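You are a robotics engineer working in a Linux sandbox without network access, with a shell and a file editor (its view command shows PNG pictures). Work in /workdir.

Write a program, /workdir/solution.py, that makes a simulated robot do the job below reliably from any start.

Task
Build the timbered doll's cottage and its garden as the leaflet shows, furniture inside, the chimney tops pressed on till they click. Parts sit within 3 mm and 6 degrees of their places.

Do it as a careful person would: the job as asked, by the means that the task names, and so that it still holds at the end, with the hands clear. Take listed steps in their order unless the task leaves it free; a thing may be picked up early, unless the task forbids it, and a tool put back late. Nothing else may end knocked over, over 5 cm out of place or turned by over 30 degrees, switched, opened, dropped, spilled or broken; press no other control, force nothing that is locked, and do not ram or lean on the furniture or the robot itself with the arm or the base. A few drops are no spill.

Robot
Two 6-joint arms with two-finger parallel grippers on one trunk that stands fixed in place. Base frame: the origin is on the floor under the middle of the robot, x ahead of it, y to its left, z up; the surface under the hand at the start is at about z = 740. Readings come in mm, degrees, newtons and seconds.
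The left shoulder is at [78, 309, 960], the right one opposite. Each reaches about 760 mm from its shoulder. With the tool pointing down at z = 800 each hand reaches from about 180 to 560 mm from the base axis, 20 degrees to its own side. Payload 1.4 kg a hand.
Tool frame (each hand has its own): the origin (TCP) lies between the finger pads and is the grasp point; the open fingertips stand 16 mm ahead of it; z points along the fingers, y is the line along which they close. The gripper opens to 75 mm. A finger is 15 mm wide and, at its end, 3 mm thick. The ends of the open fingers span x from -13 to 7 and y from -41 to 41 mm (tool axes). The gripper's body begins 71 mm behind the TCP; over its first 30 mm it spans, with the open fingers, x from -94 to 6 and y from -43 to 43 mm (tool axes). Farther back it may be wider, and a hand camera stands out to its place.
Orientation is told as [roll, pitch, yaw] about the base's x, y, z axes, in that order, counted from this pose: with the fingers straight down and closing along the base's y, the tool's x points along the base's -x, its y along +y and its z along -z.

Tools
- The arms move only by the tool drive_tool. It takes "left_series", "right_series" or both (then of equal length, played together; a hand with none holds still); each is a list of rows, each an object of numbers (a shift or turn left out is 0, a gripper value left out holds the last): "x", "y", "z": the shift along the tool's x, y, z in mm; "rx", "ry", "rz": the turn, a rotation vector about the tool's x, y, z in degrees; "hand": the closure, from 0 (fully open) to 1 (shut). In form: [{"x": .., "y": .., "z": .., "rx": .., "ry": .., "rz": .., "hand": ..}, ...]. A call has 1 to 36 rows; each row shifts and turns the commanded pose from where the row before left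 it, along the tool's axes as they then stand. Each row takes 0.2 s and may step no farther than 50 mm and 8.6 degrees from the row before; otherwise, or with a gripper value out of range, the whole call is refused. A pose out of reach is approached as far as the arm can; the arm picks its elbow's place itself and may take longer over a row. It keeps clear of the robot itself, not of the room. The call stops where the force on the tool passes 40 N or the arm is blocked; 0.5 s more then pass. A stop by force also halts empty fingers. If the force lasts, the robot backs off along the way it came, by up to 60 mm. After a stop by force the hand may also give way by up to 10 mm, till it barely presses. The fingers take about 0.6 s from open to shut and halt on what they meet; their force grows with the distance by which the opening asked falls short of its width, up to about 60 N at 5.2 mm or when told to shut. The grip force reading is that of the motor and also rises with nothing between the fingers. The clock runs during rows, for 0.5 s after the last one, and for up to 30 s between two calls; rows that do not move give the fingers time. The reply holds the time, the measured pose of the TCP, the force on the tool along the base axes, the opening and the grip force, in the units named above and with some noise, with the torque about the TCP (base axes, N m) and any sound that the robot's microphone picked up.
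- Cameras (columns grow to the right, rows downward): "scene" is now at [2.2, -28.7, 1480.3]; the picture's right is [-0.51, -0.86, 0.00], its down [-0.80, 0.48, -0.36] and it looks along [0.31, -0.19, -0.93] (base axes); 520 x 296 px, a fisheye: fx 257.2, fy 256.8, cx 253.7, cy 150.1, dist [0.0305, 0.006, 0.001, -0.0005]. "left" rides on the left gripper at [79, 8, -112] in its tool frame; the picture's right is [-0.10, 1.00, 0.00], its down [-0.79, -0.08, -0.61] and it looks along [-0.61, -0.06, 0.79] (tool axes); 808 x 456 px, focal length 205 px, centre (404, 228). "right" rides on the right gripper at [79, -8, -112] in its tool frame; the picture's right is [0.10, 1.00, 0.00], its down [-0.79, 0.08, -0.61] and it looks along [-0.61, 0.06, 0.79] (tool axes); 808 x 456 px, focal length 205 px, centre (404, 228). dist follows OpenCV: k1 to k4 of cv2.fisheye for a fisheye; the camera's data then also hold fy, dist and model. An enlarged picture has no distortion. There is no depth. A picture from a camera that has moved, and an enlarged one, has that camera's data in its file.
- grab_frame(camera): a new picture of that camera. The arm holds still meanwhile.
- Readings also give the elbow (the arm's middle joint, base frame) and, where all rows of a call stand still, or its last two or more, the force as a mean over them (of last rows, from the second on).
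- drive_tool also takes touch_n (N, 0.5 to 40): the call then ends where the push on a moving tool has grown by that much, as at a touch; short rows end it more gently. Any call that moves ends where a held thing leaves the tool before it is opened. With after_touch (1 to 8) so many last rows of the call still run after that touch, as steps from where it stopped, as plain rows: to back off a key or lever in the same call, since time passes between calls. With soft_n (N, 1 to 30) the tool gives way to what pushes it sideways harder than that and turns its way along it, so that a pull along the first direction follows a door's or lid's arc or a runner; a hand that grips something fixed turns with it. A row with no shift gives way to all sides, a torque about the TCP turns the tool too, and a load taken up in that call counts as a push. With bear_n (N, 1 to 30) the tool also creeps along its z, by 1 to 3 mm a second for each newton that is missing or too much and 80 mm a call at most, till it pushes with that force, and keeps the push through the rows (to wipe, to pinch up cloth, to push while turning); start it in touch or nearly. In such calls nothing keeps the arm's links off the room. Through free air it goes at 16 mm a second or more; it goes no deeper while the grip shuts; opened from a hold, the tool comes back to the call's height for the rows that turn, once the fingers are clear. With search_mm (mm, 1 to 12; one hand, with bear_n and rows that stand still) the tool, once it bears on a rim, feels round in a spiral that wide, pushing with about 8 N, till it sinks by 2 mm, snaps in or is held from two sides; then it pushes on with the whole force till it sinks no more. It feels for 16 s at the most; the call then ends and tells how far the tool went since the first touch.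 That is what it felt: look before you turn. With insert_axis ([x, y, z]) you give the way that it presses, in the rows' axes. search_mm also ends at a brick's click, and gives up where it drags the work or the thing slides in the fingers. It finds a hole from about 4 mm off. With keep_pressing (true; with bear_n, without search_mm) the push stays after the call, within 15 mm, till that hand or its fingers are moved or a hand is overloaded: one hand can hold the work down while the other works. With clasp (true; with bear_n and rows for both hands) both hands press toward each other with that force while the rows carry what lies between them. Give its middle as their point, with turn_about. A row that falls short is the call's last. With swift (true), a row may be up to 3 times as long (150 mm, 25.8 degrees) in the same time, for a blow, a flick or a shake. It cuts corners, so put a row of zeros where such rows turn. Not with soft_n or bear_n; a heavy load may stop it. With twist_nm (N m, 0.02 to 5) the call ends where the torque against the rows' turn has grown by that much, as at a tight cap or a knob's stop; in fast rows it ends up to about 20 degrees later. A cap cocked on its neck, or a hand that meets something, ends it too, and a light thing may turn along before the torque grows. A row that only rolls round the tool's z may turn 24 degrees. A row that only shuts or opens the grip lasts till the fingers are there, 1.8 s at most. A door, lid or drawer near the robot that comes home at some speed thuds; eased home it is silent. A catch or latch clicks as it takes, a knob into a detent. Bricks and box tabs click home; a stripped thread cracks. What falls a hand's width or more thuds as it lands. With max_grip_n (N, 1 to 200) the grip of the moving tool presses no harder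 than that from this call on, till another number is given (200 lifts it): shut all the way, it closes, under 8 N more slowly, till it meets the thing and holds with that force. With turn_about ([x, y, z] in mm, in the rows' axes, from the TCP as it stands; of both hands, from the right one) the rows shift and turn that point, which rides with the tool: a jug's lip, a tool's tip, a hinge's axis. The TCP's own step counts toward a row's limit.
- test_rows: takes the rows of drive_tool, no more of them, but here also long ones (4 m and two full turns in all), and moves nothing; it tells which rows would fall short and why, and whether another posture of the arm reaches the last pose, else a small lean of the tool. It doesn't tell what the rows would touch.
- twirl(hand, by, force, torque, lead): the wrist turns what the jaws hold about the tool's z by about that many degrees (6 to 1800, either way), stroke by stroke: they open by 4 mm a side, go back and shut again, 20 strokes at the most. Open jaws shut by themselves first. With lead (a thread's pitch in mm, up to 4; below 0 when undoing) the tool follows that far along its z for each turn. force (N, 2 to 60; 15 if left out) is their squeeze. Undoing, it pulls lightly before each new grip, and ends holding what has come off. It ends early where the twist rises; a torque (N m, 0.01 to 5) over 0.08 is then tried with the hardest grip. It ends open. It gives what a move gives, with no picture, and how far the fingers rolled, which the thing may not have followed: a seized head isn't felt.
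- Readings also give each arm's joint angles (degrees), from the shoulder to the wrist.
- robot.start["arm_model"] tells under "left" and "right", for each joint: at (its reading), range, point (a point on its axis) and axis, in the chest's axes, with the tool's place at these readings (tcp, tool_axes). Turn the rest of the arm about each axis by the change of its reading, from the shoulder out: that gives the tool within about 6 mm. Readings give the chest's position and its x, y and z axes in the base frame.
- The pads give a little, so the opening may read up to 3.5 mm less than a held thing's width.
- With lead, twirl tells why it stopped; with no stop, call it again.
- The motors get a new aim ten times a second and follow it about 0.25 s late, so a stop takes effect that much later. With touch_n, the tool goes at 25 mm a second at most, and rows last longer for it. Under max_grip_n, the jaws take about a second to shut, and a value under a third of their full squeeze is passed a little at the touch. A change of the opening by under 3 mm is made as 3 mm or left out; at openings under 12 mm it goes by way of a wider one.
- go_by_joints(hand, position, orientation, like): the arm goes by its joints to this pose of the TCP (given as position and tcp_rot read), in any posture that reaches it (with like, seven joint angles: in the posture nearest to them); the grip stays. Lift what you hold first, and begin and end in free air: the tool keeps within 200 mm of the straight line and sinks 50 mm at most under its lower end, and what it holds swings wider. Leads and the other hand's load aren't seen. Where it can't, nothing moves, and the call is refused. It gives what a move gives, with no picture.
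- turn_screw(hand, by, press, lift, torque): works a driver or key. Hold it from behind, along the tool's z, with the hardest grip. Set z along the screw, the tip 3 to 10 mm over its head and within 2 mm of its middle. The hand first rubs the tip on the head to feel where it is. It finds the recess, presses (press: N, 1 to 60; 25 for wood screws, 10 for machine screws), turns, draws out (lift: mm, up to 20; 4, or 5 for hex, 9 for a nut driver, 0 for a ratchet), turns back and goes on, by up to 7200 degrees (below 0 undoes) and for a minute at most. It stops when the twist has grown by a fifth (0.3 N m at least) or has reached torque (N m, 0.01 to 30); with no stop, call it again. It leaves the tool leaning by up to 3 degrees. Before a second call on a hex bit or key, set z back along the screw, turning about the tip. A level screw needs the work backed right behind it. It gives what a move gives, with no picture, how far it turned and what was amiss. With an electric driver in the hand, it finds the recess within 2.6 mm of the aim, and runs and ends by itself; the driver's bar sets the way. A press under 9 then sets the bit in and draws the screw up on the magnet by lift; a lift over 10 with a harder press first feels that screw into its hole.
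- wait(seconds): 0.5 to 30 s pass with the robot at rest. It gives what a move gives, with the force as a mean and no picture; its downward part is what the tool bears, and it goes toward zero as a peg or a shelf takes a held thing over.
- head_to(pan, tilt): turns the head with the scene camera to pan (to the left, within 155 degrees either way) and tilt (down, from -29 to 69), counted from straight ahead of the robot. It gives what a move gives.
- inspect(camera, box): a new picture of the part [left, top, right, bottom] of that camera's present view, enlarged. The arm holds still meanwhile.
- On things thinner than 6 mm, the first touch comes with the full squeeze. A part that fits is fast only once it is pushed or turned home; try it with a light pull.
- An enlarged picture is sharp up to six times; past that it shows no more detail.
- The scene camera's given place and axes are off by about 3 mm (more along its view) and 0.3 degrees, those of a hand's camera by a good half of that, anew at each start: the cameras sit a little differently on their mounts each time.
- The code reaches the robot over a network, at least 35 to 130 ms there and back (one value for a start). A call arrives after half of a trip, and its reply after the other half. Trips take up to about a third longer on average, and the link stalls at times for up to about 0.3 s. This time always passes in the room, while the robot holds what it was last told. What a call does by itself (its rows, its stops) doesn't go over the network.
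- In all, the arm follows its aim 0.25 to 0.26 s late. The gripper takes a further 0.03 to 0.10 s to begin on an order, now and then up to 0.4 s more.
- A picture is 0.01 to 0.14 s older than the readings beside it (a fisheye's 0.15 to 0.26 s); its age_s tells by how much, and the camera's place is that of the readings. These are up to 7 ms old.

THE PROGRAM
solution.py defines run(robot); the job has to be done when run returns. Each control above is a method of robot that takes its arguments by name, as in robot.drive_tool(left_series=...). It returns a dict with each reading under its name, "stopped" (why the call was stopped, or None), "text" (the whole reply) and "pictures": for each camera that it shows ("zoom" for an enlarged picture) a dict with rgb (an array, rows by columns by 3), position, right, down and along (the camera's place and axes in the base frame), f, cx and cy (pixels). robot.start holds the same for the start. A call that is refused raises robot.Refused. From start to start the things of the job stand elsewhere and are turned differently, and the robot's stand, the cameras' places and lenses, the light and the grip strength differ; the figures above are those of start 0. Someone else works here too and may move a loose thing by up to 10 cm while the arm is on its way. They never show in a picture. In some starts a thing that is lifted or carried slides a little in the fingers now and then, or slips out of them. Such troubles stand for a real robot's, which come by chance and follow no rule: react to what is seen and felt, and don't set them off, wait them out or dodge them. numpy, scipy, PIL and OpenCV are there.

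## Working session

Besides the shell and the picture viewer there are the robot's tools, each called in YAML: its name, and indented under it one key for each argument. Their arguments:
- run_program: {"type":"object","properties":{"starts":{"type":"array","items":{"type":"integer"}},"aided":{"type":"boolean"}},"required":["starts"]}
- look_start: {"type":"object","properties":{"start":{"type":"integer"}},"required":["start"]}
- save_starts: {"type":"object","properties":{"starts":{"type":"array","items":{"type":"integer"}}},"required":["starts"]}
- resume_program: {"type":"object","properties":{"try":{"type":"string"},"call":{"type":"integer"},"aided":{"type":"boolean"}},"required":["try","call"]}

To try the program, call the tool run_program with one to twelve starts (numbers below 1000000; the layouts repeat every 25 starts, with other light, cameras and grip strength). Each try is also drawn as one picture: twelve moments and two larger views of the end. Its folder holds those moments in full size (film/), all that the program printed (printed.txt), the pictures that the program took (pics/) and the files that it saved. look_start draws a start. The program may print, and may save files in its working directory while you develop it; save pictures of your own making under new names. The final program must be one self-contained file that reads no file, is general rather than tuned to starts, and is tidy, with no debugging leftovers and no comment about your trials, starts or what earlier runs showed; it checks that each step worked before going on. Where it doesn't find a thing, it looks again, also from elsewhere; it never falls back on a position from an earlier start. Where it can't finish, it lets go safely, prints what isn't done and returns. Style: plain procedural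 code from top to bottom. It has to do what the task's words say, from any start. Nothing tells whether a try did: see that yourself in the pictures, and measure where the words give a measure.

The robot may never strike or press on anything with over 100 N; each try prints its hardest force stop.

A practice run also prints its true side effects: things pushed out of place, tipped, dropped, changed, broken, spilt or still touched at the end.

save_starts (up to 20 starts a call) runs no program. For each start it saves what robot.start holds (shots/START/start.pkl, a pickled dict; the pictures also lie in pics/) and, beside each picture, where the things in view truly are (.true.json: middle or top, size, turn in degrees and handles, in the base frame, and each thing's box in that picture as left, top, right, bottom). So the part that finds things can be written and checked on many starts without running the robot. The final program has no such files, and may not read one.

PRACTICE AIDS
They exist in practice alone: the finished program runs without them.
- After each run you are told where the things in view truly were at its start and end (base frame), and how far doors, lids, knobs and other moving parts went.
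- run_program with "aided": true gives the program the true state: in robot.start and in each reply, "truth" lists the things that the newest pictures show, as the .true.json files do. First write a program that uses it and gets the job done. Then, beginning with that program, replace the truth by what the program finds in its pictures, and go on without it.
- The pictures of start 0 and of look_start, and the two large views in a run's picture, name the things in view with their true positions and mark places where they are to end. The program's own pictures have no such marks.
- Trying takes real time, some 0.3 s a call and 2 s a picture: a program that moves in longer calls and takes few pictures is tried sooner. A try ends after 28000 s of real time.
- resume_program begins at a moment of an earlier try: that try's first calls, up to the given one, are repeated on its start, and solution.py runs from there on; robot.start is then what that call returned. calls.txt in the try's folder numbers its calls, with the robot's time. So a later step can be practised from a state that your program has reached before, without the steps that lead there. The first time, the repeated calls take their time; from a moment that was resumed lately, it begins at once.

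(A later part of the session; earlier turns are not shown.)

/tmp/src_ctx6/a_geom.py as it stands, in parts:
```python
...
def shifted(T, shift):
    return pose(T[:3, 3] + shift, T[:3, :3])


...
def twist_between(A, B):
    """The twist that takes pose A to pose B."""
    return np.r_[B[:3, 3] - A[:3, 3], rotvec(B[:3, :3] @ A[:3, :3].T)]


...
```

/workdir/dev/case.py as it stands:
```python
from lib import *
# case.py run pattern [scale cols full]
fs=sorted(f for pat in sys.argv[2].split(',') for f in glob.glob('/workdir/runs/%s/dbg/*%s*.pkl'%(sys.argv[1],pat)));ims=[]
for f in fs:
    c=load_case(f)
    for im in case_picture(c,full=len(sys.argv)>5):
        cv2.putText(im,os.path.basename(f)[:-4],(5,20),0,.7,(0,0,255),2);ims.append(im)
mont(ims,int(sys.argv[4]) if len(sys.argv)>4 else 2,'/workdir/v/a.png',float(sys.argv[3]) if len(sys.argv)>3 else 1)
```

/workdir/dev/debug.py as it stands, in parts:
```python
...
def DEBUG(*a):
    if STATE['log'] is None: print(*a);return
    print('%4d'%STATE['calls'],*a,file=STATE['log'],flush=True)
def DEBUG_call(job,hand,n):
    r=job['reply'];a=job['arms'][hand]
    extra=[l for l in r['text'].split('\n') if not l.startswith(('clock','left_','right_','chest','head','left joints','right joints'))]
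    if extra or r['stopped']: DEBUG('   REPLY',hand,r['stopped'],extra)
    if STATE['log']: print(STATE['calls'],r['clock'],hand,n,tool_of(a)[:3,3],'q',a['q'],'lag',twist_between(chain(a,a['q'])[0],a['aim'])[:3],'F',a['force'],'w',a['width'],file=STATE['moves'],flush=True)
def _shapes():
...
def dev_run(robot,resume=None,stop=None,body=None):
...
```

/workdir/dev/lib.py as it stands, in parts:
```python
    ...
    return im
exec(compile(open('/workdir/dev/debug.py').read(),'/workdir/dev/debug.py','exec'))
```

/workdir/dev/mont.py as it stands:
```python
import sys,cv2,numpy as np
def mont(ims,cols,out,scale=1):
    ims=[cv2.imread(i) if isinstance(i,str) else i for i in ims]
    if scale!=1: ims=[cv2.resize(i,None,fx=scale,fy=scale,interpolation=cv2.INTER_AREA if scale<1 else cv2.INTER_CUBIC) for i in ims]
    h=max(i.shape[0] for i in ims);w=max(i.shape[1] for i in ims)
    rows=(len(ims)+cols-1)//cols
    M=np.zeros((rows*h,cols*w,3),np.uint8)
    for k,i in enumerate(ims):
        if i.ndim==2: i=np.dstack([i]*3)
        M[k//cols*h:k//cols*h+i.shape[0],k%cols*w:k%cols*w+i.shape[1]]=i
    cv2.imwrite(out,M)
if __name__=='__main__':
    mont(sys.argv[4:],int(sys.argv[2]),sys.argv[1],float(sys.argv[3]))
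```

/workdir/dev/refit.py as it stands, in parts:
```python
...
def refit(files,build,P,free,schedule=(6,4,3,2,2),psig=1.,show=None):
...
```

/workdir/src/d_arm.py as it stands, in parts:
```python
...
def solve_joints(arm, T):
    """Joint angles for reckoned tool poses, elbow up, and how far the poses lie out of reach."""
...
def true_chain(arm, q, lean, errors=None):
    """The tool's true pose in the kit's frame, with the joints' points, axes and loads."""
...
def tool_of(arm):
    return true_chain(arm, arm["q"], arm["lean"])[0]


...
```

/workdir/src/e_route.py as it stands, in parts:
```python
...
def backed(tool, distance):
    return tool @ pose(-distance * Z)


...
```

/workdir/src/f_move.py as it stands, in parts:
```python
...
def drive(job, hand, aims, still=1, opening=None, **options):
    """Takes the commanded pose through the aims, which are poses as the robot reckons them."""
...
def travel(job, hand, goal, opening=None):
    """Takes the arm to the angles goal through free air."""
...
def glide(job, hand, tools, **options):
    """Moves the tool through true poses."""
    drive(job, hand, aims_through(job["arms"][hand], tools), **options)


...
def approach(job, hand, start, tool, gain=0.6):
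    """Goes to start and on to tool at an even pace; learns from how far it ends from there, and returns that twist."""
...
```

View /workdir/v/a.png

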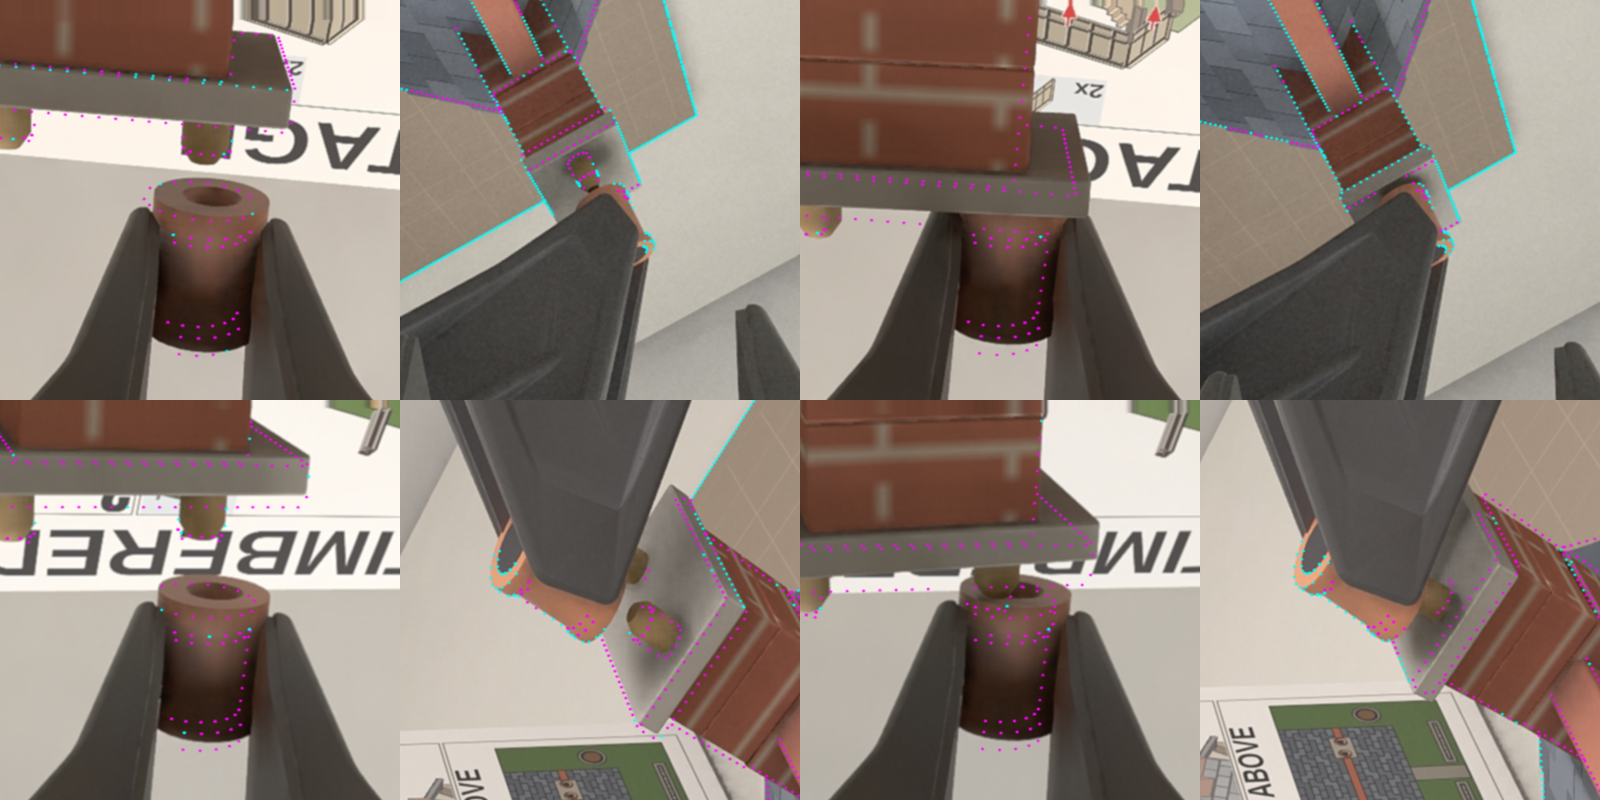

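```bash
cd /workdir && for s in 0 1; do echo == $s; awk '/SAVED fireplace/{f=1} f' runs/034_start$s/log.txt | grep -v "patch\|hover\|SAVED\|stops so far: 1'\]" | cut -c1-190 | head -42; done; tail -5 runs/034_start14/log.txt
```

```text
== 0
 226 long wall take left w4.0 tilt 25 lean -15 total 39.7 at [ 34. 232.   0.] then hand 
 232    last look 0.83 [-0.12 -0.1   0.46] [-0.02  0.13  0.01]
 234    close_on [ 0.89 -4.58  1.27] [ 0.13 -0.35 -0.57]
 235    close_on [-1.99 -3.14  0.33] [-0.01  0.14 -0.61]
 236    close_on [-1.49 -1.68 -2.84] [-0.05  0.56 -0.26]
 237    close_on [ 0.56 -0.61  3.56] [-0.19 -0.62  0.02]
 238    grip 6.9 4.0 4.9
 240    tightened 3.2 60.8
 240 long wall hand  
 250    searched in hand 0.46 -> 0.28 (np.float64(32.76678160287567), np.float64(34.786994879666985))
 250    held 0.46 ['0.00', '0.83'] [ 0.76 -0.1   0.74] [ 0.12  0.54 -0.5 ] sd [0.33 1.26 0.93]
 252    close_on [0.27 1.01 1.59] [ 0.29 -0.11 -0.16]
 253    close_on [-0.14  0.56  0.69] [ 0.06  0.13 -0.05]
 254    grip 2.8 4.0 59.9
 258 long wall hand  
 267    searched in hand 0.17 -> 0.49 (np.float64(9.13025572102867), np.float64(3.0729146086732624))
 267    held 0.49 ['0.00', '0.00'] [ 3.    5.73 -7.24] [-1.87 -0.81 -1.65] sd [0.45 1.72 0.58]
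 267 long wall hand  
 278    searched in hand 0.42 -> 0.19 (np.float64(21.610687660127518), np.float64(15.393927792643735))
 278    held 0.42 ['0.00', '0.00'] [ 0.66 -0.71  0.43] [ 0.21  0.06 -0.36] sd [0.31 1.68 0.14]
 280    close_on [3.26 0.62 2.82] [-0.14 -0.04  0.27]
 281    close_on [ 1.39 -0.02  2.57] [-0.14 -0.27  0.2 ]
 282    close_on [ 0.54 -0.07  1.21] [-0.13 -0.08 -0.19]
 283    grip 2.6 4.0 60.2
 287 long wall goal  tilt 80 lean 18 cost 11.9 sunk 8
 297    searched in hand 0.42 -> 0.20 (np.float64(54.69575052150999), np.float64(90.16481520602402))
 297    held 0.42 ['0.71', '0.73'] [ 1.49 -0.05 -5.35] [-0.47  0.61 -0.53] sd [0.2 0.2 0.2]
 307    searched in hand 0.42 -> 0.32 (np.float64(21.796169843862764), np.float64(0.2368076815791513))
 307    held 0.42 ['0.74', '0.70'] [ 0.35 -0.01  0.41] [-0.02 -0.22  0.  ] sd [0.19 0.2  0.19]
 307    aligned 1.02 1.65
 315    searched in hand 0.41 -> 0.12 (np.float64(7.693653839037426), np.float64(10.295224432308107))
 315    held 0.41 ['0.72', '0.69'] [ 0.15 -0.24  0.13] [-0.11 -0.12 -0.04] sd [0.2  0.2  0.19]
 315    aligned 0.45 0.68
 316    lowered to 8 errors 1.36 -7.09 [-0.5  0.3  3. ]
 320    searched in hand 0.10 -> 0.57 (np.float64(4.925105757377011), np.float64(7.944171377152208))
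 320    held 0.57 ['0.81', '0.69'] [ 2.17 -2.13  4.56] [-9.82 -3.14 -2.83] sd [0.29 0.17 0.27]
 320    entered 6.31 8.88
 328    held 0.52 ['0.75', '0.66'] [-2.45 -2.46 -1.63] [-1.3   1.68 -0.56] sd [0.19 0.17 0.2 ]
 328    aligned 3.25 -0.44
 336    held 0.51 ['0.78', '0.69'] [-1.35 -1.35  0.  ] [-0.75  1.27 -0.12] sd [0.2  0.17 0.21]
 336    aligned 2.10 0.23
 343    held 0.50 ['0.77', '0.70'] [0.31 0.18 0.12] [-0.49  0.24 -0.07] sd [0.21 0.17 0.22]
== 1
 205 long wall take left w4.0 tilt 30 lean 3 total 6.0 at [ 34. 232.   0.] then goal tilt 30 lean 0 cost 1.6 sunk 58
 210    last look 0.91 [-0.85  0.35 -0.04] [-0.06  1.07  0.04]
 212    close_on [-17.89   8.44 -14.77] [0.68 4.06 0.91]
 213    REPLY left stopped in row 3 (left hand): the force on the tool passed its limit at 40 N (the readings are from after the stop); the commanded pose is now the measured one ['stops so 
 213    MISHAP the left arm was stopped: stopped in row 3 (left hand): the force on the tool passed its limit at 40 N (the readings are from after the stop); the commanded pose is now the me
 213 long wall take left w4.0 tilt 51 lean 9 total 8.9 at [ 33. 232.  -0.] then goal tilt 50 lean 0 cost 1.2 sunk 58
 214    REPLY left None ['stops so far: 1, the hardest at 40 N']
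 215    REPLY left None ['stops so far: 1, the hardest at 40 N']
 218    last look 0.35 [ 0.45  0.36 -0.07] [-0.68 -3.6   0.3 ]
 219    REPLY left None ['stops so far: 1, the hardest at 40 N']
 220    REPLY left None ['stops so far: 1, the hardest at 40 N']
 220    close_on [11.24  3.5   3.46] [ 0.84 -2.82  0.1 ]
 221    REPLY left None ['stops so far: 1, the hardest at 40 N']
 221    close_on [7.53 2.66 3.91] [ 0.4  -1.38  0.03]
 222    REPLY left None ['stops so far: 1, the hardest at 40 N']
 222    close_on [4.53 1.86 0.27] [ 0.2  -0.55  0.05]
 223    REPLY left None ['stops so far: 1, the hardest at 40 N']
 223    close_on [-0.85 -0.06 -5.22] [-0.1   0.64  0.21]
 224    REPLY left None ['stops so far: 1, the hardest at 40 N']
 225    REPLY left None ['stops so far: 1, the hardest at 40 N']
 225 long wall take left w4.0 tilt 19 lean 0 total 14.6 at [ 33. 233.  -0.] then hand 
 226    REPLY left None ['stops so far: 1, the hardest at 40 N']
 227    REPLY left None ['stops so far: 1, the hardest at 40 N']
 230    last look 0.76 [-0.29 -0.66 -0.02] [ 0.18  3.26 -0.3 ]
 231    REPLY left None ['stops so far: 1, the hardest at 40 N']
 232    REPLY left None ['stops so far: 1, the hardest at 40 N']
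 232    close_on [ 3.31  5.32 -0.13] [-0.23 -0.91  0.35]
 233    REPLY left None ['stops so far: 1, the hardest at 40 N']
 233    close_on [-0.1   2.48 -8.09] [0.04 0.54 0.28]
 234    REPLY left None ['stops so far: 1, the hardest at 40 N']
 234    close_on [3.48 0.47 2.81] [-0.31 -1.12  0.21]
 235    REPLY left None ['stops so far: 1, the hardest at 40 N']
 235    close_on [ 1.5  -0.39  2.99] [-0.19 -0.56  0.05]
 236    REPLY left None ['stops so far: 1, the hardest at 40 N']
 236    grip 3.0 4.0 52.9
 237    REPLY left None ['stops so far: 1, the hardest at 40 N']
 237 long wall hand  
 238    REPLY right None ['stops so far: 1, the hardest at 40 N']
 239    REPLY left None ['stops so far: 1, the hardest at 40 N']
 240    REPLY left None ['stops so far: 1, the hardest at 40 N']
 241    REPLY right None ['stops so far: 1, the hardest at 40 N']
 242    REPLY right None ['stops so far: 1, the hardest at 40 N']
 104        stair 942 282 q 0.44 shown 0.54 found 0.17 [-273.73  110.84   30.96] [-0.14  0.98 -0.15]
 104    found stair [-250.6   117.25    2.16] [0.04 0.08 1.  ] 102
 104 SAVED surveyed clock 208 real 218 cpu 65
 104 stair NO LEG
 105 END cpu 67 real 222
```

```bash
cd /workdir && cat src/e_route.py
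```

```text
# ---------------------------------------------------------------------------
# Grips, and routes from where a part is to where it belongs
# ---------------------------------------------------------------------------

GROUND_CORNER, GROUND_SIZE = np.array([-400, -650]), np.array([600, 1300])  # of the height map, in cells of 1 mm
MARGINS, MARGIN_COSTS = (1, 2, 4, 7), np.array([np.inf, 3.0, 1.2, 0.4, 0.0])
LEANS = (0, -3, 3, -6, 6, -9, 9, -12, 12, -15, 15, -18, 18)  # of the pads, where the arm cannot reach otherwise
BACK_OFF, STAND_OFF = 35.0, 65.0  # how far a hand waits from a part that lies, and from one in the other hand
TABLE_COST, HANDOVER_COST = 6.0, 8.0


def backed(tool, distance):
    return tool @ pose(-distance * Z)


def ground_under(bodies, ground):
    """A height map with bodies added."""
    ground = ground.copy()
    for form, T in bodies:
        corners = apply(T, form["points"])[:, :2] - GROUND_CORNER
        (x0, y0), (x1, y1) = np.clip([corners.min(0), corners.max(0) + 1], 0, GROUND_SIZE).astype(int)
        spots = np.mgrid[x0:x1, y0:y1, :1].reshape(3, -1).T + np.r_[GROUND_CORNER + 0.5, 0]
        tops = 1e5 * (1 - cast([(form, T)], 1e5 * Z, spots - 1e5 * Z)[0])
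        ground[x0:x1, y0:y1] = np.maximum(ground[x0:x1, y0:y1], tops.reshape(x1 - x0, y1 - y0))
    return ground


def ground_of(job, without=()):
    if "ground" not in job:
        job["ground"] = ground_under(FIXED + [(LEAFLET, np.eye(4))], np.full(GROUND_SIZE, TABLE_Z, np.float32))
        job["ground"][:max(0, int(job["arms"]["left"]["kit"][0, 3] + PLATFORM[0] - GROUND_CORNER[0]))] = PLATFORM[1]
    return ground_under(part_bodies(job, list(without) + [part for part in job["parts"] if part["hand"]]), job["ground"])


def cells_of(points):
    """Where points lie in a flattened height map."""
    x, y = (np.clip(points[..., k] - GROUND_CORNER[k], 0, GROUND_SIZE[k] - 1).astype(np.int32) for k in (0, 1))
    return x * np.int32(GROUND_SIZE[1]) + y


def widened(ground):
    """The height map grown by each of the margins."""
    return [cv2.dilate(ground, cv2.getStructuringElement(cv2.MORPH_ELLIPSE, (2 * r + 1, 2 * r + 1))).ravel() + 0.7 * r - 0.4
            for r in MARGINS]


def spread_out(poses, points):
    """Points, alike or each pose's own, as all the poses place them."""
    poses = poses.astype(np.float32)
    return points.astype(np.float32) @ np.swapaxes(poses[..., :3, :3], -1, -2) + poses[..., None, :3, 3]


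def hand_distance(points, width, slack):
    """How far points in the tool's frame are from a hand that closes to width from slack a side wider."""
    x, y, z = points[..., 0], np.abs(points[..., 1]) - width / 2, points[..., 2]
    heights, rears, thicks = np.array(FINGER)[::-1].T
    finger = np.maximum.reduce([z - 16, x - FINGER_FRONT, 0.7 * (np.interp(z, heights, rears) - x),
                                y - slack - np.interp(z, heights, thicks), 5 * (0.9 - y)])
    palm = np.maximum.reduce([z + 56, np.abs(points[..., 1]) - 50, -102 - x, x - 108, np.minimum(x - 12, z + 96)])
    return np.minimum(finger, palm)


def grips_of(kind):
    """All ways to take a kind of part: the tool's poses in its frame, the widths, the costs and the pads' middles."""
    if "grips" in kind:
        return kind["grips"]
    planes, grips, dice = kind["shape"]["planes"], [], np.random.default_rng(0)
    heights, rears, _ = np.array(FINGER)[::-1].T
    for rank, (axis, bounds) in enumerate(kind["faces"]):
        normal, extent = np.eye(3)[axis], np.ptp(bounds, axis=1)
        width, narrow = extent[axis], np.delete(extent, axis).min() < 14
        ticks = [[b.mean()] if k == axis else np.arange(b[0] + 0.75, b[1], 1.5) for k, b in enumerate(bounds)]
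        face = np.stack(np.meshgrid(*ticks), -1).reshape(-1, 3)
        for side in (1, -1):
            surface = face + side * normal * (width / 2 - 0.2)
            face = face[(surface @ planes[..., :3].transpose(0, 2, 1) + planes[:, None, :, 3]).max(2).min(0) < 0.8]
        pitch = np.clip(extent / 8, 3, 12)
        spots = np.unique(np.round((face - bounds.mean(1)) / pitch), axis=0) * pitch + bounds.mean(1)
        for angle in range(0, 360, 10) if kind["turns"] or axis < 2 else (0,):
            for side in (1, -1):
                z = turn(normal, angle) @ np.roll(normal, 1)
                R = np.column_stack([np.cross(side * normal, z), side * normal, z])
                tips = np.concatenate([spots - ahead * z for ahead in ((9, 12, 14.5) if narrow else (9,))])
                x, _, depth = np.moveaxis((face - tips[:, None]) @ R, -1, 0)
                inset = np.minimum.reduce([16 - depth, depth + 17, FINGER_FRONT - x, 0.7 * (x - np.interp(depth, heights, rears))])
                weight = np.clip(inset / 4, 0, 1)
                keep = (weight.sum(1) > 1) & (depth.min(1) > -45)
                weight, tips, swallowed = weight[keep], tips[keep], -depth[keep].min(1)
                area = weight.sum(1)
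                pad = weight @ face / area[:, None]
                span = weight @ (face ** 2).sum(1) / area - (pad ** 2).sum(1)
                cost = (12 / (span + 1) + 8 / (area + 1) + np.linalg.norm((pad - kind["middle"])[:, :2], axis=1) / 18
                        + np.maximum(0, swallowed - 5) / 40)
                G = np.tile(pose(R=R), (len(tips), 1, 1))
                G[:, :3, 3] = tips
                room = hand_distance((kind["skin"] - tips[:, None]) @ R, width, 6).min(1, initial=9)
                cost = cost + np.clip((3 - room) / 1.5, 0, None) ** 2
                keep = np.flatnonzero((room > 0.9) & (cost < 14))
                keep = keep[np.argsort(cost[keep] + dice.random(len(keep)))[:7 if z[2] > 0.2 else 12 if rank else 45]]
                grips.append((G[keep], np.full(len(keep), width), cost[keep], pad[keep]))
    kind["grips"] = dict(zip(("G", "width", "cost", "pad"), (np.concatenate(column) for column in zip(*grips))))
    return kind["grips"]


def variants(kind, T):
    """The poses that put a part where T does."""
    return np.array([T @ flat_pose(0, 0, 0, angle) for angle in kind["turns"] or range(0, 360, 15)])


def leaned(tools, pads, degrees):
    """Tool poses turned about the pads, so that the line they close along is out of level."""
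    R = Rotation.from_rotvec(unit(np.cross(tools[:, :3, 1], Z)) * np.radians(degrees)).as_matrix()
    tools = tools.copy()
    tools[:, :3, :3], tools[:, :3, 3] = R @ tools[:, :3, :3], pads + np.einsum("ijk,ik->ij", R, tools[:, :3, 3] - pads)
    return tools


def reach_costs(arm, tools, rise):
    """What speaks against tool poses for the arm itself, which also has to rise and back off from them."""
    cost = np.full(len(tools), np.inf)
    k = np.flatnonzero((tools[:, 2, 2] < 0.2) & (np.abs(tools[:, 2, 1]) < 0.55) & ((tools[:, 2] @ HAND_CORNERS.T).min(1) > TABLE_Z))
    cost[k] = (np.arccos(np.clip(-tools[k, 2, 2], -1, 1)) / 0.9) ** 2 + 4 * tools[k, 2, 1] ** 2
    for before, after in ((0, 0), (rise, 0), (0, -BACK_OFF)):
        cost[k] += rough_joints(arm, pose(before * Z) @ tools[k] @ pose(after * Z))[1] / 3
        k = k[np.isfinite(cost[k])]
    return cost


def room_costs(tools, widths, grounds):
    """What speaks against tool poses in a height map's surroundings."""
    level = np.zeros(len(tools), int)
    k = np.arange(len(tools))
    for points, least in ((PALM_SWEEP, len(MARGINS)), (FINGER_SWEEP, 1)):
        local = points if least > 1 else points + np.sign(points[:, 1:2]) * widths[k, None, None] / 2 * Y
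        placed = spread_out(tools[k], local)
        cells, level[:] = cells_of(placed), 0
        level[k] = least - 1 + sum((placed[..., 2] > ground[cells]).all(1) for ground in grounds[least - 1:])
        k = np.flatnonzero(level >= least)
    return MARGIN_COSTS[level]


def stances(arm, grips, poses, rise, grounds=None, leans=(0,)):
    """For each grip the least cost of holding a part at one of the poses, which pose that is, and the lean."""
    tools = (poses[None] @ grips["G"][:, None]).reshape(-1, 4, 4)
    pads = spread_out(poses, grips["pad"]).transpose(1, 0, 2).reshape(-1, 3)
    widths, cost, lean = np.repeat(grips["width"], len(poses)), np.full(len(tools), np.inf), np.zeros(len(tools))
    for degrees in leans:
        k = np.flatnonzero(np.isinf(cost) & (tools[:, 2, 2] < 0.2) & (np.abs(tools[:, 2, 1]) < (0.1 if degrees else 1)))
        if len(k):
            tried = leaned(tools[k], pads[k], degrees)
            cost[k], lean[k] = reach_costs(arm, tried, rise) + (degrees != 0) * (2 + (degrees / 8) ** 2), degrees
            tools[k] = np.where(np.isfinite(cost[k])[:, None, None], tried, tools[k])
    if grounds is not None:
        k = np.flatnonzero(np.isfinite(cost))
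        for some in np.array_split(k, len(k) // 500 + 1):
            cost[some] += room_costs(tools[some], widths[some], grounds)
    which = cost.reshape(-1, len(poses)).argmin(1)
    best = np.arange(len(which)) * len(poses) + which
    return {"cost": cost[best], "T": poses[which], "lean": lean[best], "tool": tools[best]}


def goal_stances(job, part, arm, grips, grounds):
    """Stances at a part's goal. A panel may be let go part way down its grooves, or leaning in their mouths."""
    kind, depth, best = KINDS[part["kind"]], part["depth"], None
    ways = [(depth, LEANS[:1], 0), (25, LEANS[:1], 1.5), (8, LEANS[1:], 1.5)][:3 if depth > 25 else 1]
    for sunk, leans, extra in ways:
        if best is None or (best["cost"] + grips["cost"]).min() > extra + 2:
            way = stances(arm, grips, variants(kind, shifted(goal_of(job, part), (depth - sunk) * Z)), sunk + 16, grounds, leans)
            way.update(cost=way["cost"] + extra + bad_luck(part, arm["hand"], way["tool"]), sunk=np.full(len(way["cost"]), sunk))
            if best is not None:
                kept = best["cost"] <= way["cost"]
                for name in way:
                    way[name][kept] = best[name][kept]
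            best = way
    return best


def resting_places(job, kind, ground, rests):
    """Free places on the mat or beside it where a part can be put down in one of the rests."""
    dice, count = job["dice"], 2500
    middle = (job["arms"]["left"]["kit"] @ [380, 0, 0, 1])[:2]
    spots = dice.uniform((MAT_BOX[0], -520), (MAT_BOX[1], 520), (count, 2))
    on_mat = ground.ravel()[cells_of(spots)] > TABLE_Z / 2
    poses = np.array([flat_pose(*spot, TABLE_Z * (not high), dice.uniform(0, 360)) @ rests[dice.integers(len(rests))]
                      for spot, high in zip(spots, on_mat)])
    cells = cells_of(spread_out(poses, kind["skin"][::1 + len(kind["skin"]) // 300]))
    room = np.where(on_mat, *(cv2.distanceTransform(np.uint8(np.abs(ground - level) < 0.5), cv2.DIST_L2, 3).ravel()[cells].min(1)
                              for level in (0, TABLE_Z)))
    order = np.argsort(np.linalg.norm(spots - middle, axis=1) / 12 - np.minimum(room, 30) + dice.uniform(0, 12, count))
    return poses[order[room[order] > 6][:70]]


def handover_costs(kind, grips):
    """For each pair of grips, what speaks against two hands having them at once, and the part's turn between them."""
    turns = np.array([flat_pose(0, 0, 0, angle) for angle in kind["turns"] or (0, 90, 180, 270)])
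    between = np.linalg.inv(grips["G"])[:, None, None] @ turns[None, None] @ grips["G"][None, :, None]
    room = np.full(between.shape[:3], -1.0)
    a, b, c = np.nonzero(between[..., 2, 2] < 0.5)
    for some in np.array_split(np.arange(len(a)), len(a) // 2000 + 1):
        points = HAND_OUTLINE + np.sign(HAND_OUTLINE[:, 1:2]) * (grips["width"][b[some], None, None] / 2) * Y
        room[a[some], b[some], c[some]] = hand_distance(spread_out(between[a[some], b[some], c[some]], points),
                                                        grips["width"][a[some], None], 6).min(1)
    room = np.minimum(room, room.transpose(1, 0, 2)[..., -np.arange(len(turns))])
    cost = np.where(room > 3, np.clip((9 - room) / 4, 0, None) ** 2, np.inf)
    return cost.min(2), turns[cost.argmin(2)]


def meeting_pose(job, giver, given, taken, width):
    """A pose in the air at which a part can pass from one grip to another that is so wide, or None."""
    arms = job["arms"][giver], job["arms"][other_hand(giver)]
    poses = np.tile(np.eye(4), (4000, 1, 1))
    poses[:, :3, :3] = Rotation.from_quat(job["dice"].normal(size=(len(poses), 4))).as_matrix()
    poses[:, :3, 3] = apply(arms[0]["kit"], job["dice"].uniform((330, -120, 930), (480, 120, 1050), (len(poses), 3)))
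    cost = sum(rough_joints(arm, poses @ backed(G, back))[1] / 2 + (poses @ G)[:, 2, 2] / 2
               for arm, G in zip(arms, (given, taken)) for back in (0, STAND_OFF))
    arounds = [surroundings(job, arm["hand"], other_arm=False) for arm in arms]
    for k in np.argsort(cost)[:25]:
        if np.isfinite(cost[k]):
            q = [joints_for(arm, poses[k] @ G) for arm, G in zip(arms, (given, taken))]
            giving, waiting = arm_bodies(arms[0], q[0]), joints_for(arms[1], poses[k] @ backed(taken, STAND_OFF))
            if (all(arm_clearance(arm, around, angles, 30, 30) >= 25 for arm, around, angles in zip(arms, arounds, q))
                    and arm_clearance(arms[1], obstacles(giving[3:]), q[1], 30, 20) >= 15
                    and arm_clearance(arms[1], arounds[1], waiting, width + 12, 20) >= 15
                    and arm_clearance(arms[1], obstacles(giving), waiting, width + 12, 20) >= 8):
                return poses[k]
    return None


def some_of(grips, k):
    return {name: column[k] for name, column in grips.items()}


def held_grip(part):
    return {"G": inverse(part["in hand"])[None], "width": np.array([part["width"]]), "cost": np.zeros(1), "pad": part["pad"][None]}


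def rise_at(part, T):
    """How far a part at T has to be lifted to be well free."""
    return 12 + (part["depth"] if gap(T, part["goal"])[0] < part["depth"] + 5 else 13)


def arm_fits(job, part, hand, tool):
    """Whether the arm's links are clear with its tool there, and the robot will let its hand so near to itself."""
    arm = job["arms"][hand]
    q = joints_for(arm, tool)
    T, P, A, _ = true_chain(arm, q, np.zeros(6))
    around = surroundings(job, hand, [part], other_arm=False)
    return (all(clearance(around, apply(L, link), 15) > 12 for L, link in zip(link_poses(T, P, A), LINK_SKINS))
            and clearance(obstacles([(TRUNK, np.eye(4))]), finger_points(chain(arm, q)[0], FULL_OPENING), 25) > 20)


def bad_luck(part, hand, tools):
    """What speaks against tool poses that are like those which have been tried before."""
    cost = np.zeros(len(tools))
    for tried_hand, tried in part["tried"]:
        unlike = np.linalg.norm(tools[:, :3, 3] - tried[:3, 3], axis=1) / 15 + np.linalg.norm(tools[:, :3, :3] - tried[:3, :3], axis=(1, 2))
        cost += 1.5 * np.clip(1 - unlike, 0, 1) * (tried_hand == hand)
    return cost


def next_leg(job, part):
    """The best next thing to do with a part: to "take" it, or else to bring it to the "goal", "table" or other "hand"."""
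    kind, arms = KINDS[part["kind"]], [job["arms"][hand] for hand in HANDS]
    ground = ground_of(job, [part])
    grounds, grips = widened(ground), grips_of(kind)

    def at_goal(grips):
        return [goal_stances(job, part, arm, grips, grounds) for arm in arms]

    if part["hand"]:
        held = held_grip(part)
        ends = at_goal(held)
        h = HANDS.index(part["hand"])
        if ends[h]["cost"][0] < part["expected"] + 2 and arm_fits(job, part, HANDS[h], ends[h]["tool"][0]):
            return dict(some_of(ends[h], 0), to="goal")
        grips = {name: np.concatenate([held[name], grips[name]]) for name in grips}
        start = np.full((2, len(grips["G"])), np.inf)
        start[h, 0] = 0
    else:
        picks = [stances(arm, grips, variants(kind, part["T"]), rise_at(part, part["T"]), grounds, LEANS) for arm in arms]
        start = np.array([pick["cost"] + bad_luck(part, hand, pick["tool"]) for hand, pick in zip(HANDS, picks)]) + grips["cost"]
    ends = at_goal(grips)
    end = np.array([stance["cost"] for stance in ends])
    places, table, pair, few = [], np.zeros((0,) + end.shape), np.zeros((0, 0)), np.zeros(0, int)
    if (start + end).min() > start.min() + (end + grips["cost"]).min() + TABLE_COST or np.isinf(start + end).all():
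        noise = job["dice"].exponential(1.5, end.shape[1])
        ranked = [np.argsort(cost + noise)[:np.isfinite(cost).sum()] for cost in [*start, *(end + grips["cost"])]]
        many, few = (np.unique(np.concatenate([order[:count] for order in ranked])) for count in (200, 45))
        rests = [rest for rest in rests_of(kind, 0.25) if rest[2, 3] + kind["middle"] @ rest[2, :3] > 4]
        places = resting_places(job, kind, ground, rests) if rests else []
        table = np.full((len(places),) + end.shape, np.inf)
        for m, place in enumerate(places):
            for h, arm in enumerate(arms):
                table[m, h, many] = stances(arm, some_of(grips, many), variants(kind, place)[::1 + 2 * (not kind["turns"])], 40)["cost"]
        pair, pair_turns = handover_costs(kind, some_of(grips, few))
    checked = {}
    for _ in range(150):
        to_go = end
        for _ in range(2):
            onward = to_go + grips["cost"]
            by_table = table + (table + onward).min((1, 2), keepdims=True) + TABLE_COST
            by_hand = np.full(end.shape + (len(few),), np.inf)
            by_hand[:, few] = pair + onward[::-1, None, few] + HANDOVER_COST
            options = np.array([end, by_table.min(0, initial=np.inf), by_hand.min(2, initial=np.inf)])
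            to_go = options.min(0)
        h, g = np.unravel_index((start + to_go).argmin(), end.shape)
        if np.isinf(start[h, g] + to_go[h, g]):
            break
        way = options[:, h, g].argmin()
        if way == 0:
            leg = dict(some_of(ends[h], g), to="goal")
            if not arm_fits(job, part, HANDS[h], leg["tool"]):
                end[h, g] = np.inf
                continue
        elif way == 1:
            m = by_table[:, h, g].argmin()
            if m not in checked:
                checked[m] = [stances(arm, some_of(grips, many), variants(kind, places[m]), 40, grounds) for arm in arms]
                table[m][:, many] = [stance["cost"] for stance in checked[m]]
                continue
            leg = dict(some_of(checked[m][h], np.searchsorted(many, g)), to="table")
            if not arm_fits(job, part, HANDS[h], leg["tool"]):
                table[m, h, g] = np.inf
                continue
        else:
            a, b = np.searchsorted(few, g), by_hand[h, g].argmin()
            leg = dict(some_of(grips, few[b]), to="hand", turn=pair_turns[a, b], expected=end[1 - h, few[b]])
            leg["T"] = meeting_pose(job, HANDS[h], grips["G"][g], leg["turn"] @ leg["G"], leg["width"])
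            if leg["T"] is None:
                pair[a, b] = np.inf
                continue
        if part["hand"]:
            return leg
        if arm_fits(job, part, HANDS[h], picks[h]["tool"][g]):
            return {**some_of(picks[h], g), **some_of(grips, g), "to": "take", "hand": HANDS[h], "then": leg,
                    "total": start[h, g] + to_go[h, g], "expected": end[h, g] if way == 0 else -np.inf}
        start[h, g] = np.inf
    return None
```

```bash
cd /workdir && cat src/d_arm.py; sed -n '/^20[4-9] /,/^214 /p' runs/034_start1/moves.txt | cut -c1-200
```

```text
# ---------------------------------------------------------------------------
# Arms: kinematics, and learning how the true hand differs from its readings
# ---------------------------------------------------------------------------

HANDS = ("left", "right")
JOINTS = [0, 1, 3, 4, 5, 6]
STRAIGHT_ELBOW = 31.0  # nearer to straight, the joints' friction reads as a great force
# Unknowns of an arm: shift and tilt of its foot, and per joint its offset, sag and backlash,
# and the shift and turn of its camera on the mount.
FOOT, OFFSET, SAG, BACKLASH, MOUNT = (slice(k, k + 6) for k in range(0, 30, 6))
ARM_DOUBT = np.r_[[12.0] * 3, [0.012] * 3, [2.0] * 6, 0.01, 0.15, 0.15, 0.5, 0.5, 0.01,
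                  0.12, 0.04, 0.04, 0.04, 0.1, 0.1, [1.7] * 3, [0.003] * 3]
MODEL_NOISE = spread(0.3, 0.07)


def read_pose(reply, hand):
    R = Rotation.from_euler("xyz", reply[hand + "_tcp_rot"], degrees=True).as_matrix()
    return pose(reply[hand + "_position"], R @ DOWN)


def make_arm(start, hand):
    model = start["arm_model"][hand]
    chest = np.array([0.0, 0.0, np.round(start["chest position"][2])])
    u, _, vt = np.linalg.svd(np.array(model["tool_axes"]).T)
    arm = {"hand": hand, "at": np.array(model["at"])[JOINTS], "range": np.array(model["range"])[JOINTS],
           "points": np.array(model["point"])[JOINTS] + chest, "axes": unit(np.array(model["axis"])[JOINTS]),
           "tool": pose(model["tcp"] + chest, u @ vt)}
    arm.update(q=arm["at"].copy(), aim=arm["tool"], lean=np.zeros(6), kit=np.eye(4), held=None,
               width=start[hand + "_gripper_width"], errors=np.zeros(30), doubt=np.diag(ARM_DOUBT ** 2),
               mount=inverse(arm["tool"]) @ camera_pose(start["pictures"][hand]), bias=np.zeros(6), looked=np.zeros(6),
               lens=dict(make_view(start["pictures"][hand], None), image=None))
    square = np.array([0, 0, 90, 90, 90, 0.0])
    arm["tool"], arm["points"], arm["axes"] = chain(arm, square)
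    arm["at"] = square
    return arm


def chain(arm, q):
    """The tool's pose and the joints' points and axes at the angles q, as the robot reckons them."""
    R, t = np.eye(3), np.zeros(3)
    points, axes = np.zeros((6, 3)), np.zeros((6, 3))
    for i, angle in enumerate(np.radians(q - arm["at"])):
        points[i], axes[i] = R @ arm["points"][i] + t, R @ arm["axes"][i]
        R = R @ rodrigues(arm["axes"][i] * angle)
        t = points[i] - R @ arm["points"][i]
    return pose(t, R) @ arm["tool"], points, axes


def jacobian(point, points, axes):
    """The twist at a point per degree of each joint."""
    return np.radians(np.vstack([np.cross(axes, point - points).T, axes.T]))


def solve_joints(arm, T):
    """Joint angles for reckoned tool poses, elbow up, and how far the poses lie out of reach."""
    P, A = arm["points"], arm["axes"]
    whole = T @ inverse(arm["tool"])
    R = whole[..., :3, :3]
    wrist = R @ [P[5, 0], P[5, 1], P[4, 2]] + whole[..., :3, 3] - P[0]
    azimuth = np.arctan2(wrist[..., 1], wrist[..., 0])
    c, s = np.cos(azimuth)[..., None], np.sin(azimuth)[..., None]
    radial, across = c * R[..., 0, :] + s * R[..., 1, :], c * R[..., 1, :] - s * R[..., 0, :]
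    pitch, swing = np.arctan2(radial[..., 2], R[..., 2, 2]), -np.arcsin(np.clip(across[..., 2], -1, 1))
    roll = np.arctan2(across[..., 0], across[..., 1])
    drop = P[3, 2] - P[4, 2]
    out = np.hypot(wrist[..., 0], wrist[..., 1]) + P[0, 0] + drop * np.sin(pitch) - P[1, 0]
    up = wrist[..., 2] + P[0, 2] + drop * np.cos(pitch) - P[1, 2]
    upper, fore = np.linalg.norm(P[2] - P[1]), np.linalg.norm(P[3] - P[2])
    span = np.hypot(out, up)
    bend = np.arccos(np.clip((span ** 2 - upper ** 2 - fore ** 2) / (2 * upper * fore), -1, 1))
    shoulder = np.arctan2(out, up) - np.arctan2(fore * np.sin(bend), upper + fore * np.cos(bend))
    elbow = bend - np.arctan2(P[3, 0] - P[2, 0], P[3, 2] - P[2, 2])
    change = [azimuth * A[0, 2], shoulder, elbow, pitch - shoulder - elbow, swing * A[4, 0], roll * A[5, 2]]
    return arm["at"] + np.degrees(np.stack(change, -1)), span - upper - fore


def foot_of(arm, errors):
    return arm["kit"] @ turned(pose(errors[FOOT][:3]), rodrigues(errors[FOOT][3:]), arm["points"][0])


def true_chain(arm, q, lean, errors=None):
    """The tool's true pose in the kit's frame, with the joints' points, axes and loads."""
    errors = arm["errors"] if errors is None else errors
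    T, P, A = chain(arm, q)
    weights = ((1, 12, P[1:3].mean(0)), (2, 10, P[2:4].mean(0)), (3, 6, P[4]), (5, 8, P[5] + 40 * T[:3, 2]))
    load = sum(newtons / 1000 * (np.cross(centre - P, -Z) * A).sum(1) * (np.arange(6) <= link)
               for link, newtons, centre in weights)
    T, P, A = chain(arm, q + errors[OFFSET] + errors[SAG] * load - errors[BACKLASH] * lean)
    foot = foot_of(arm, errors)
    return foot @ T, apply(foot, P), A @ foot[:3, :3].T, load


def mount_of(arm, errors=None):
    return nudged(arm["mount"], (arm["errors"] if errors is None else errors)[MOUNT])


def camera_model(arm, q, errors):
    """The hand camera's true pose, and its derivative by the arm's unknowns."""
    T, P, A, load = true_chain(arm, q, arm["lean"], errors)
    camera = T @ mount_of(arm, errors)
    J = jacobian(camera[:3, 3], P, A)
    K, R, O = arm["kit"][:3, :3], T[:3, :3], np.zeros((3, 3))
    foot = np.block([[K, np.cross(K.T, camera[:3, 3] - P[0]).T], [O, K]])
    return camera, np.hstack([foot, J, J * load, -J * arm["lean"], np.block([[R, O], [O, R]])])


def learn_arm(arm, camera, cov, trusted):
    """A Kalman step: the camera was seen to be there. A surprise from a trusted view shakes the belief in the foot."""
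    q, errors = arm["q"], arm["errors"]
    expected, H = camera_model(arm, q, errors)
    miss = twist_between(expected, camera)
    if trusted and miss @ np.linalg.solve(H @ arm["doubt"] @ H.T + cov, miss) > 25:
        arm["doubt"][:3, :3] += np.outer(miss[:3], miss[:3])
    for _ in range(3):
        expected, H = camera_model(arm, q, errors)
        gain = arm["doubt"] @ H.T @ np.linalg.inv(H @ arm["doubt"] @ H.T + cov)
        errors = arm["errors"] + gain @ (twist_between(expected, camera) + H @ (errors - arm["errors"]))
    arm["errors"], arm["doubt"] = errors, arm["doubt"] - gain @ H @ arm["doubt"]


def rough_joints(arm, goals):
    """The readings at which the tool is near true poses, and a cost that is infinite out of reach."""
    q, beyond = solve_joints(arm, inverse(foot_of(arm, arm["errors"])) @ goals)
    q = q - arm["errors"][OFFSET]
    room = np.minimum(q - arm["range"][:, 0], arm["range"][:, 1] - q)
    room[..., 2] = np.minimum(room[..., 2], q[..., 2] - STRAIGHT_ELBOW)
    room[..., 4] -= 4
    cost = (np.clip(1 - (room - 6) / 16, 0, None) ** 2).sum(-1)
    return q, np.where((room.min(-1) > 6) & (beyond < 0), cost, np.inf)


def joints_for(arm, goal):
    """The readings at which the tool truly is at goal."""
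    q = rough_joints(arm, goal)[0]
    return q - arm["errors"][SAG] * true_chain(arm, q, np.zeros(6))[3]


def tool_of(arm):
    return true_chain(arm, arm["q"], arm["lean"])[0]


def note_joints(arm, q):
    arm["lean"] = np.clip(arm["lean"] + np.where(np.abs(q - arm["q"]) > 0.04, q - arm["q"], 0) / 0.15, -1, 1)
    arm["q"] = q


def read_joints(arm, reply):
    """The joint angles that best agree with all readings of a reply."""
    q = np.array(reply[arm["hand"] + "_joint angles"])[JOINTS]
    T, P, A = chain(arm, q)
    weight = np.r_[[1 / 0.12] * 3, [1 / 0.0012] * 3]
    J = np.vstack([jacobian(T[:3, 3], P, A) * weight[:, None], np.eye(6) / 0.05])
    miss = np.r_[twist_between(T, read_pose(reply, arm["hand"])) * weight, np.zeros(6)]
    return q + np.linalg.lstsq(J, miss, rcond=None)[0]


def rows_through(start, poses):
    """Rows of drive_tool that take the commanded pose from start through the poses."""
    rows = []
    for goal in poses:
        distance, angle = gap(start, goal)
        count = int(max(distance / 48, angle / 8.4)) + 1
        twist = twist_between(start, goal) / count
        for _ in range(count):
            local = np.r_[twist[:3] @ start[:3, :3], np.degrees(twist[3:] @ start[:3, :3])]
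            rows.append(dict(zip(("x", "y", "z", "rx", "ry", "rz"), local.tolist())))
            start = nudged(start, twist)
    return rows
204 LOOK right f 1198 found 0.73 [0.13 0.1  0.01] [ 0.01 -0.05  0.17] sd [0.14 0.11 0.2 ]
205 395.5 left 4 [-11.25 -45.7  113.83] q [ 32.7   52.16  54.36  46.73 101.37  35.5 ] lag [-1.   -0.08 10.68] F [-2.4  2.8 -1.2] w 28.2
206 401.4 left 21 [ 37.97 199.74 114.94] q [ 17.    66.11  37.5   73.19 120.09 -65.82] lag [-1.1   7.33 -1.79] F [ 1.3 -1.7  1.2] w 17.2
207 403.6 left 8 [ 27.79 205.51  79.41] q [ 16.82  69.01  40.61  71.71 120.4  -66.69] lag [2.57 3.57 3.93] F [-3.8  0.9 -1. ] w 17.2
208 LOOK left f 205 found 0.81 [-4.13  1.39 -0.26] [-0.04 -0.09 -0.03] sd [0.23 0.33 0.19]
209 LOOK left f 205 found 0.84 [-0.1   0.1   0.08] [-0.04 -0.08 -0.02] sd [0.23 0.33 0.2 ]
210 LOOK left f 431 found 0.80 [-0.68  0.57  0.56] [-0.13 -0.25  0.01] sd [0.41 0.49 0.2 ]
211 408.1 left 8 [ 46.16 214.52  78.15] q [ 15.28  72.87  32.68  71.48 120.47 -67.68] lag [-8.19  5.55  7.96] F [ 5.3 -2.4 -0.2] w 17.2
212 410.5 left 8 [ 51.41 219.48  72.91] q [ 14.71  72.86  34.02  69.05 120.8  -69.61] lag [-17.28  12.96 -10.76] F [-6.2 -0.3  1. ] w 16.8
213 411.6 left 8 [ 61.71 221.82  75.8 ] q [ 15.48  74.4   32.21  67.42 125.01 -69.51] lag [-30.2   17.46 -17.99] F [-15.5   5.1   1.9] w 17.0
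214 418.5 left 29 [ 61.09 291.67  93.82] q [ -17.66   69.12   33.68   75.77   39.81 -112.71] lag [-24.42 -13.12  -0.01] F [-4.4 -2.9 -2.1] w 20.0
```

```bash
cd /workdir && sed -n '206,214p' runs/034_start1/calls.txt | cut -c1-300; ls runs/034_start1/ runs/034_start1/film; python3 dev/case.py 034_start1 0210_,0218_ 0.8 2 full
```

```text
206 401.4 s drive_tool
207 403.6 s drive_tool
208 403.7 s grab_frame
209 404.2 s inspect
210 405.4 s inspect
211 408.1 s drive_tool
212 410.5 s drive_tool
213 411.6 s drive_tool
214 418.5 s drive_tool
runs/034_start1/:
calls.txt
dbg
film
film.png
job119.pkl
job129.pkl
job154.pkl
job166.pkl
job205.pkl
job237.pkl
job45.pkl
log.txt
moves.txt
pics
printed.txt
solution.py

runs/034_start1/film:
00_0s.png
01_25s.png
02_52s.png
03_79s.png
04_106s.png
05_137s.png
06_173s.png
07_220s.png
08_274s.png
09_340s.png
10_423s.png
11_502s.png
```

View /workdir/runs/034_start1/film.png

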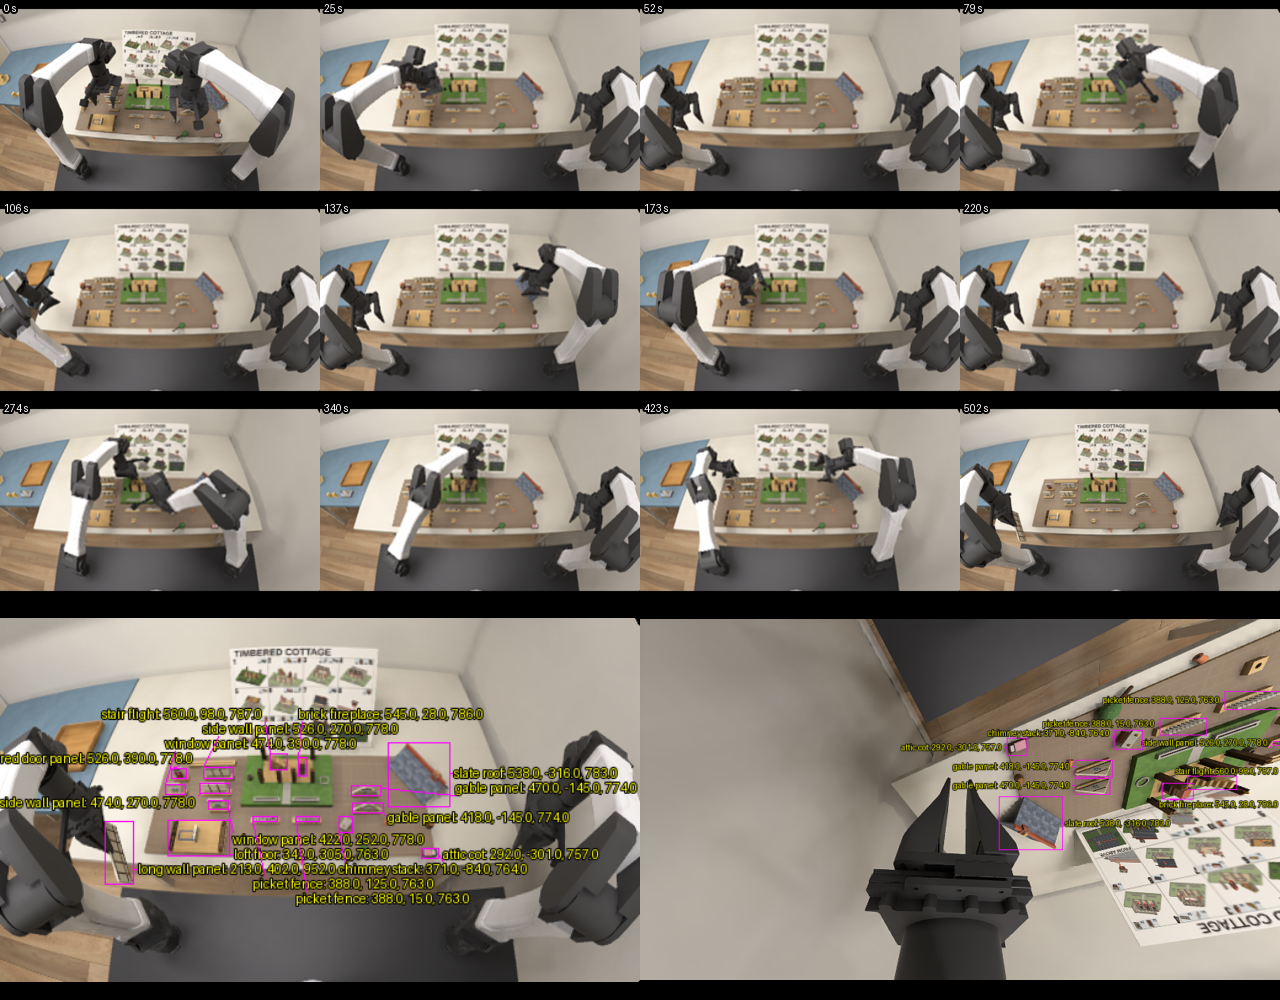

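```bash
cd /workdir
python3 - <<'X'
import sys; sys.path.insert(0,'/workdir/dev')
import re
p='/workdir/dev/debug.py';s=open(p).read()
s=s.replace("""if not l.startswith(('clock',""","""if not l.startswith(('stops so far','clock',""")
s=s.replace("""'q',a['q'],'lag',""","""'q',a['q'],'dq',solve_joints(a,a['aim'])[0]-a['q'],'lag',""")
open(p,'w').write(s)
X
cat > dev/x2.py <<'X'
from lib import *
def body(job):
    hand='left';arm=job['arms'][hand]
    for q0 in ([16,60,45,72,120,-66],[16,64,37,72,120,-66],[16,67,30,72,120,-66]):
        q0=np.array(q0,float)
        travel(job,hand,q0-[0,3,0,0,0,0]);T=true_chain(arm,q0,np.zeros(6))[0]
        DEBUG('pose',q0,T[:3,3])
        for k in range(5):
            arm['bias']=np.zeros(6)
            e=approach(job,hand,backed(T,(20 if k<3 else 12)),T,0.)
            DEBUG(' err',e[:3],np.degrees(e[3:]),'dq',solve_joints(arm,arm['aim'])[0]-arm['q'],arm['force'])
        for k in range(2):
            drive(job,hand,[],still=5)
            e=twist_between(tool_of(arm),T)
            DEBUG(' still',e[:3],np.degrees(e[3:]),'dq',solve_joints(arm,arm['aim'])[0]-arm['q'],arm['force'])
        for k in range(4):
            glide(job,hand,[shifted(T,np.array([(-3,0,3,0)[k],0,0]))],still=2)
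            e=twist_between(tool_of(arm),T)
            DEBUG(' step',(-3,0,3,0)[k],e[:3],np.degrees(e[3:]),'dq',solve_joints(arm,arm['aim'])[0]-arm['q'],arm['force'])
X
cat > solution.py <<'X'
import sys; sys.path.insert(0,'/workdir/dev')
from lib import *
import x2
def run(robot): dev_run(robot,body=x2.body)
X
```

```text
(no output)
```

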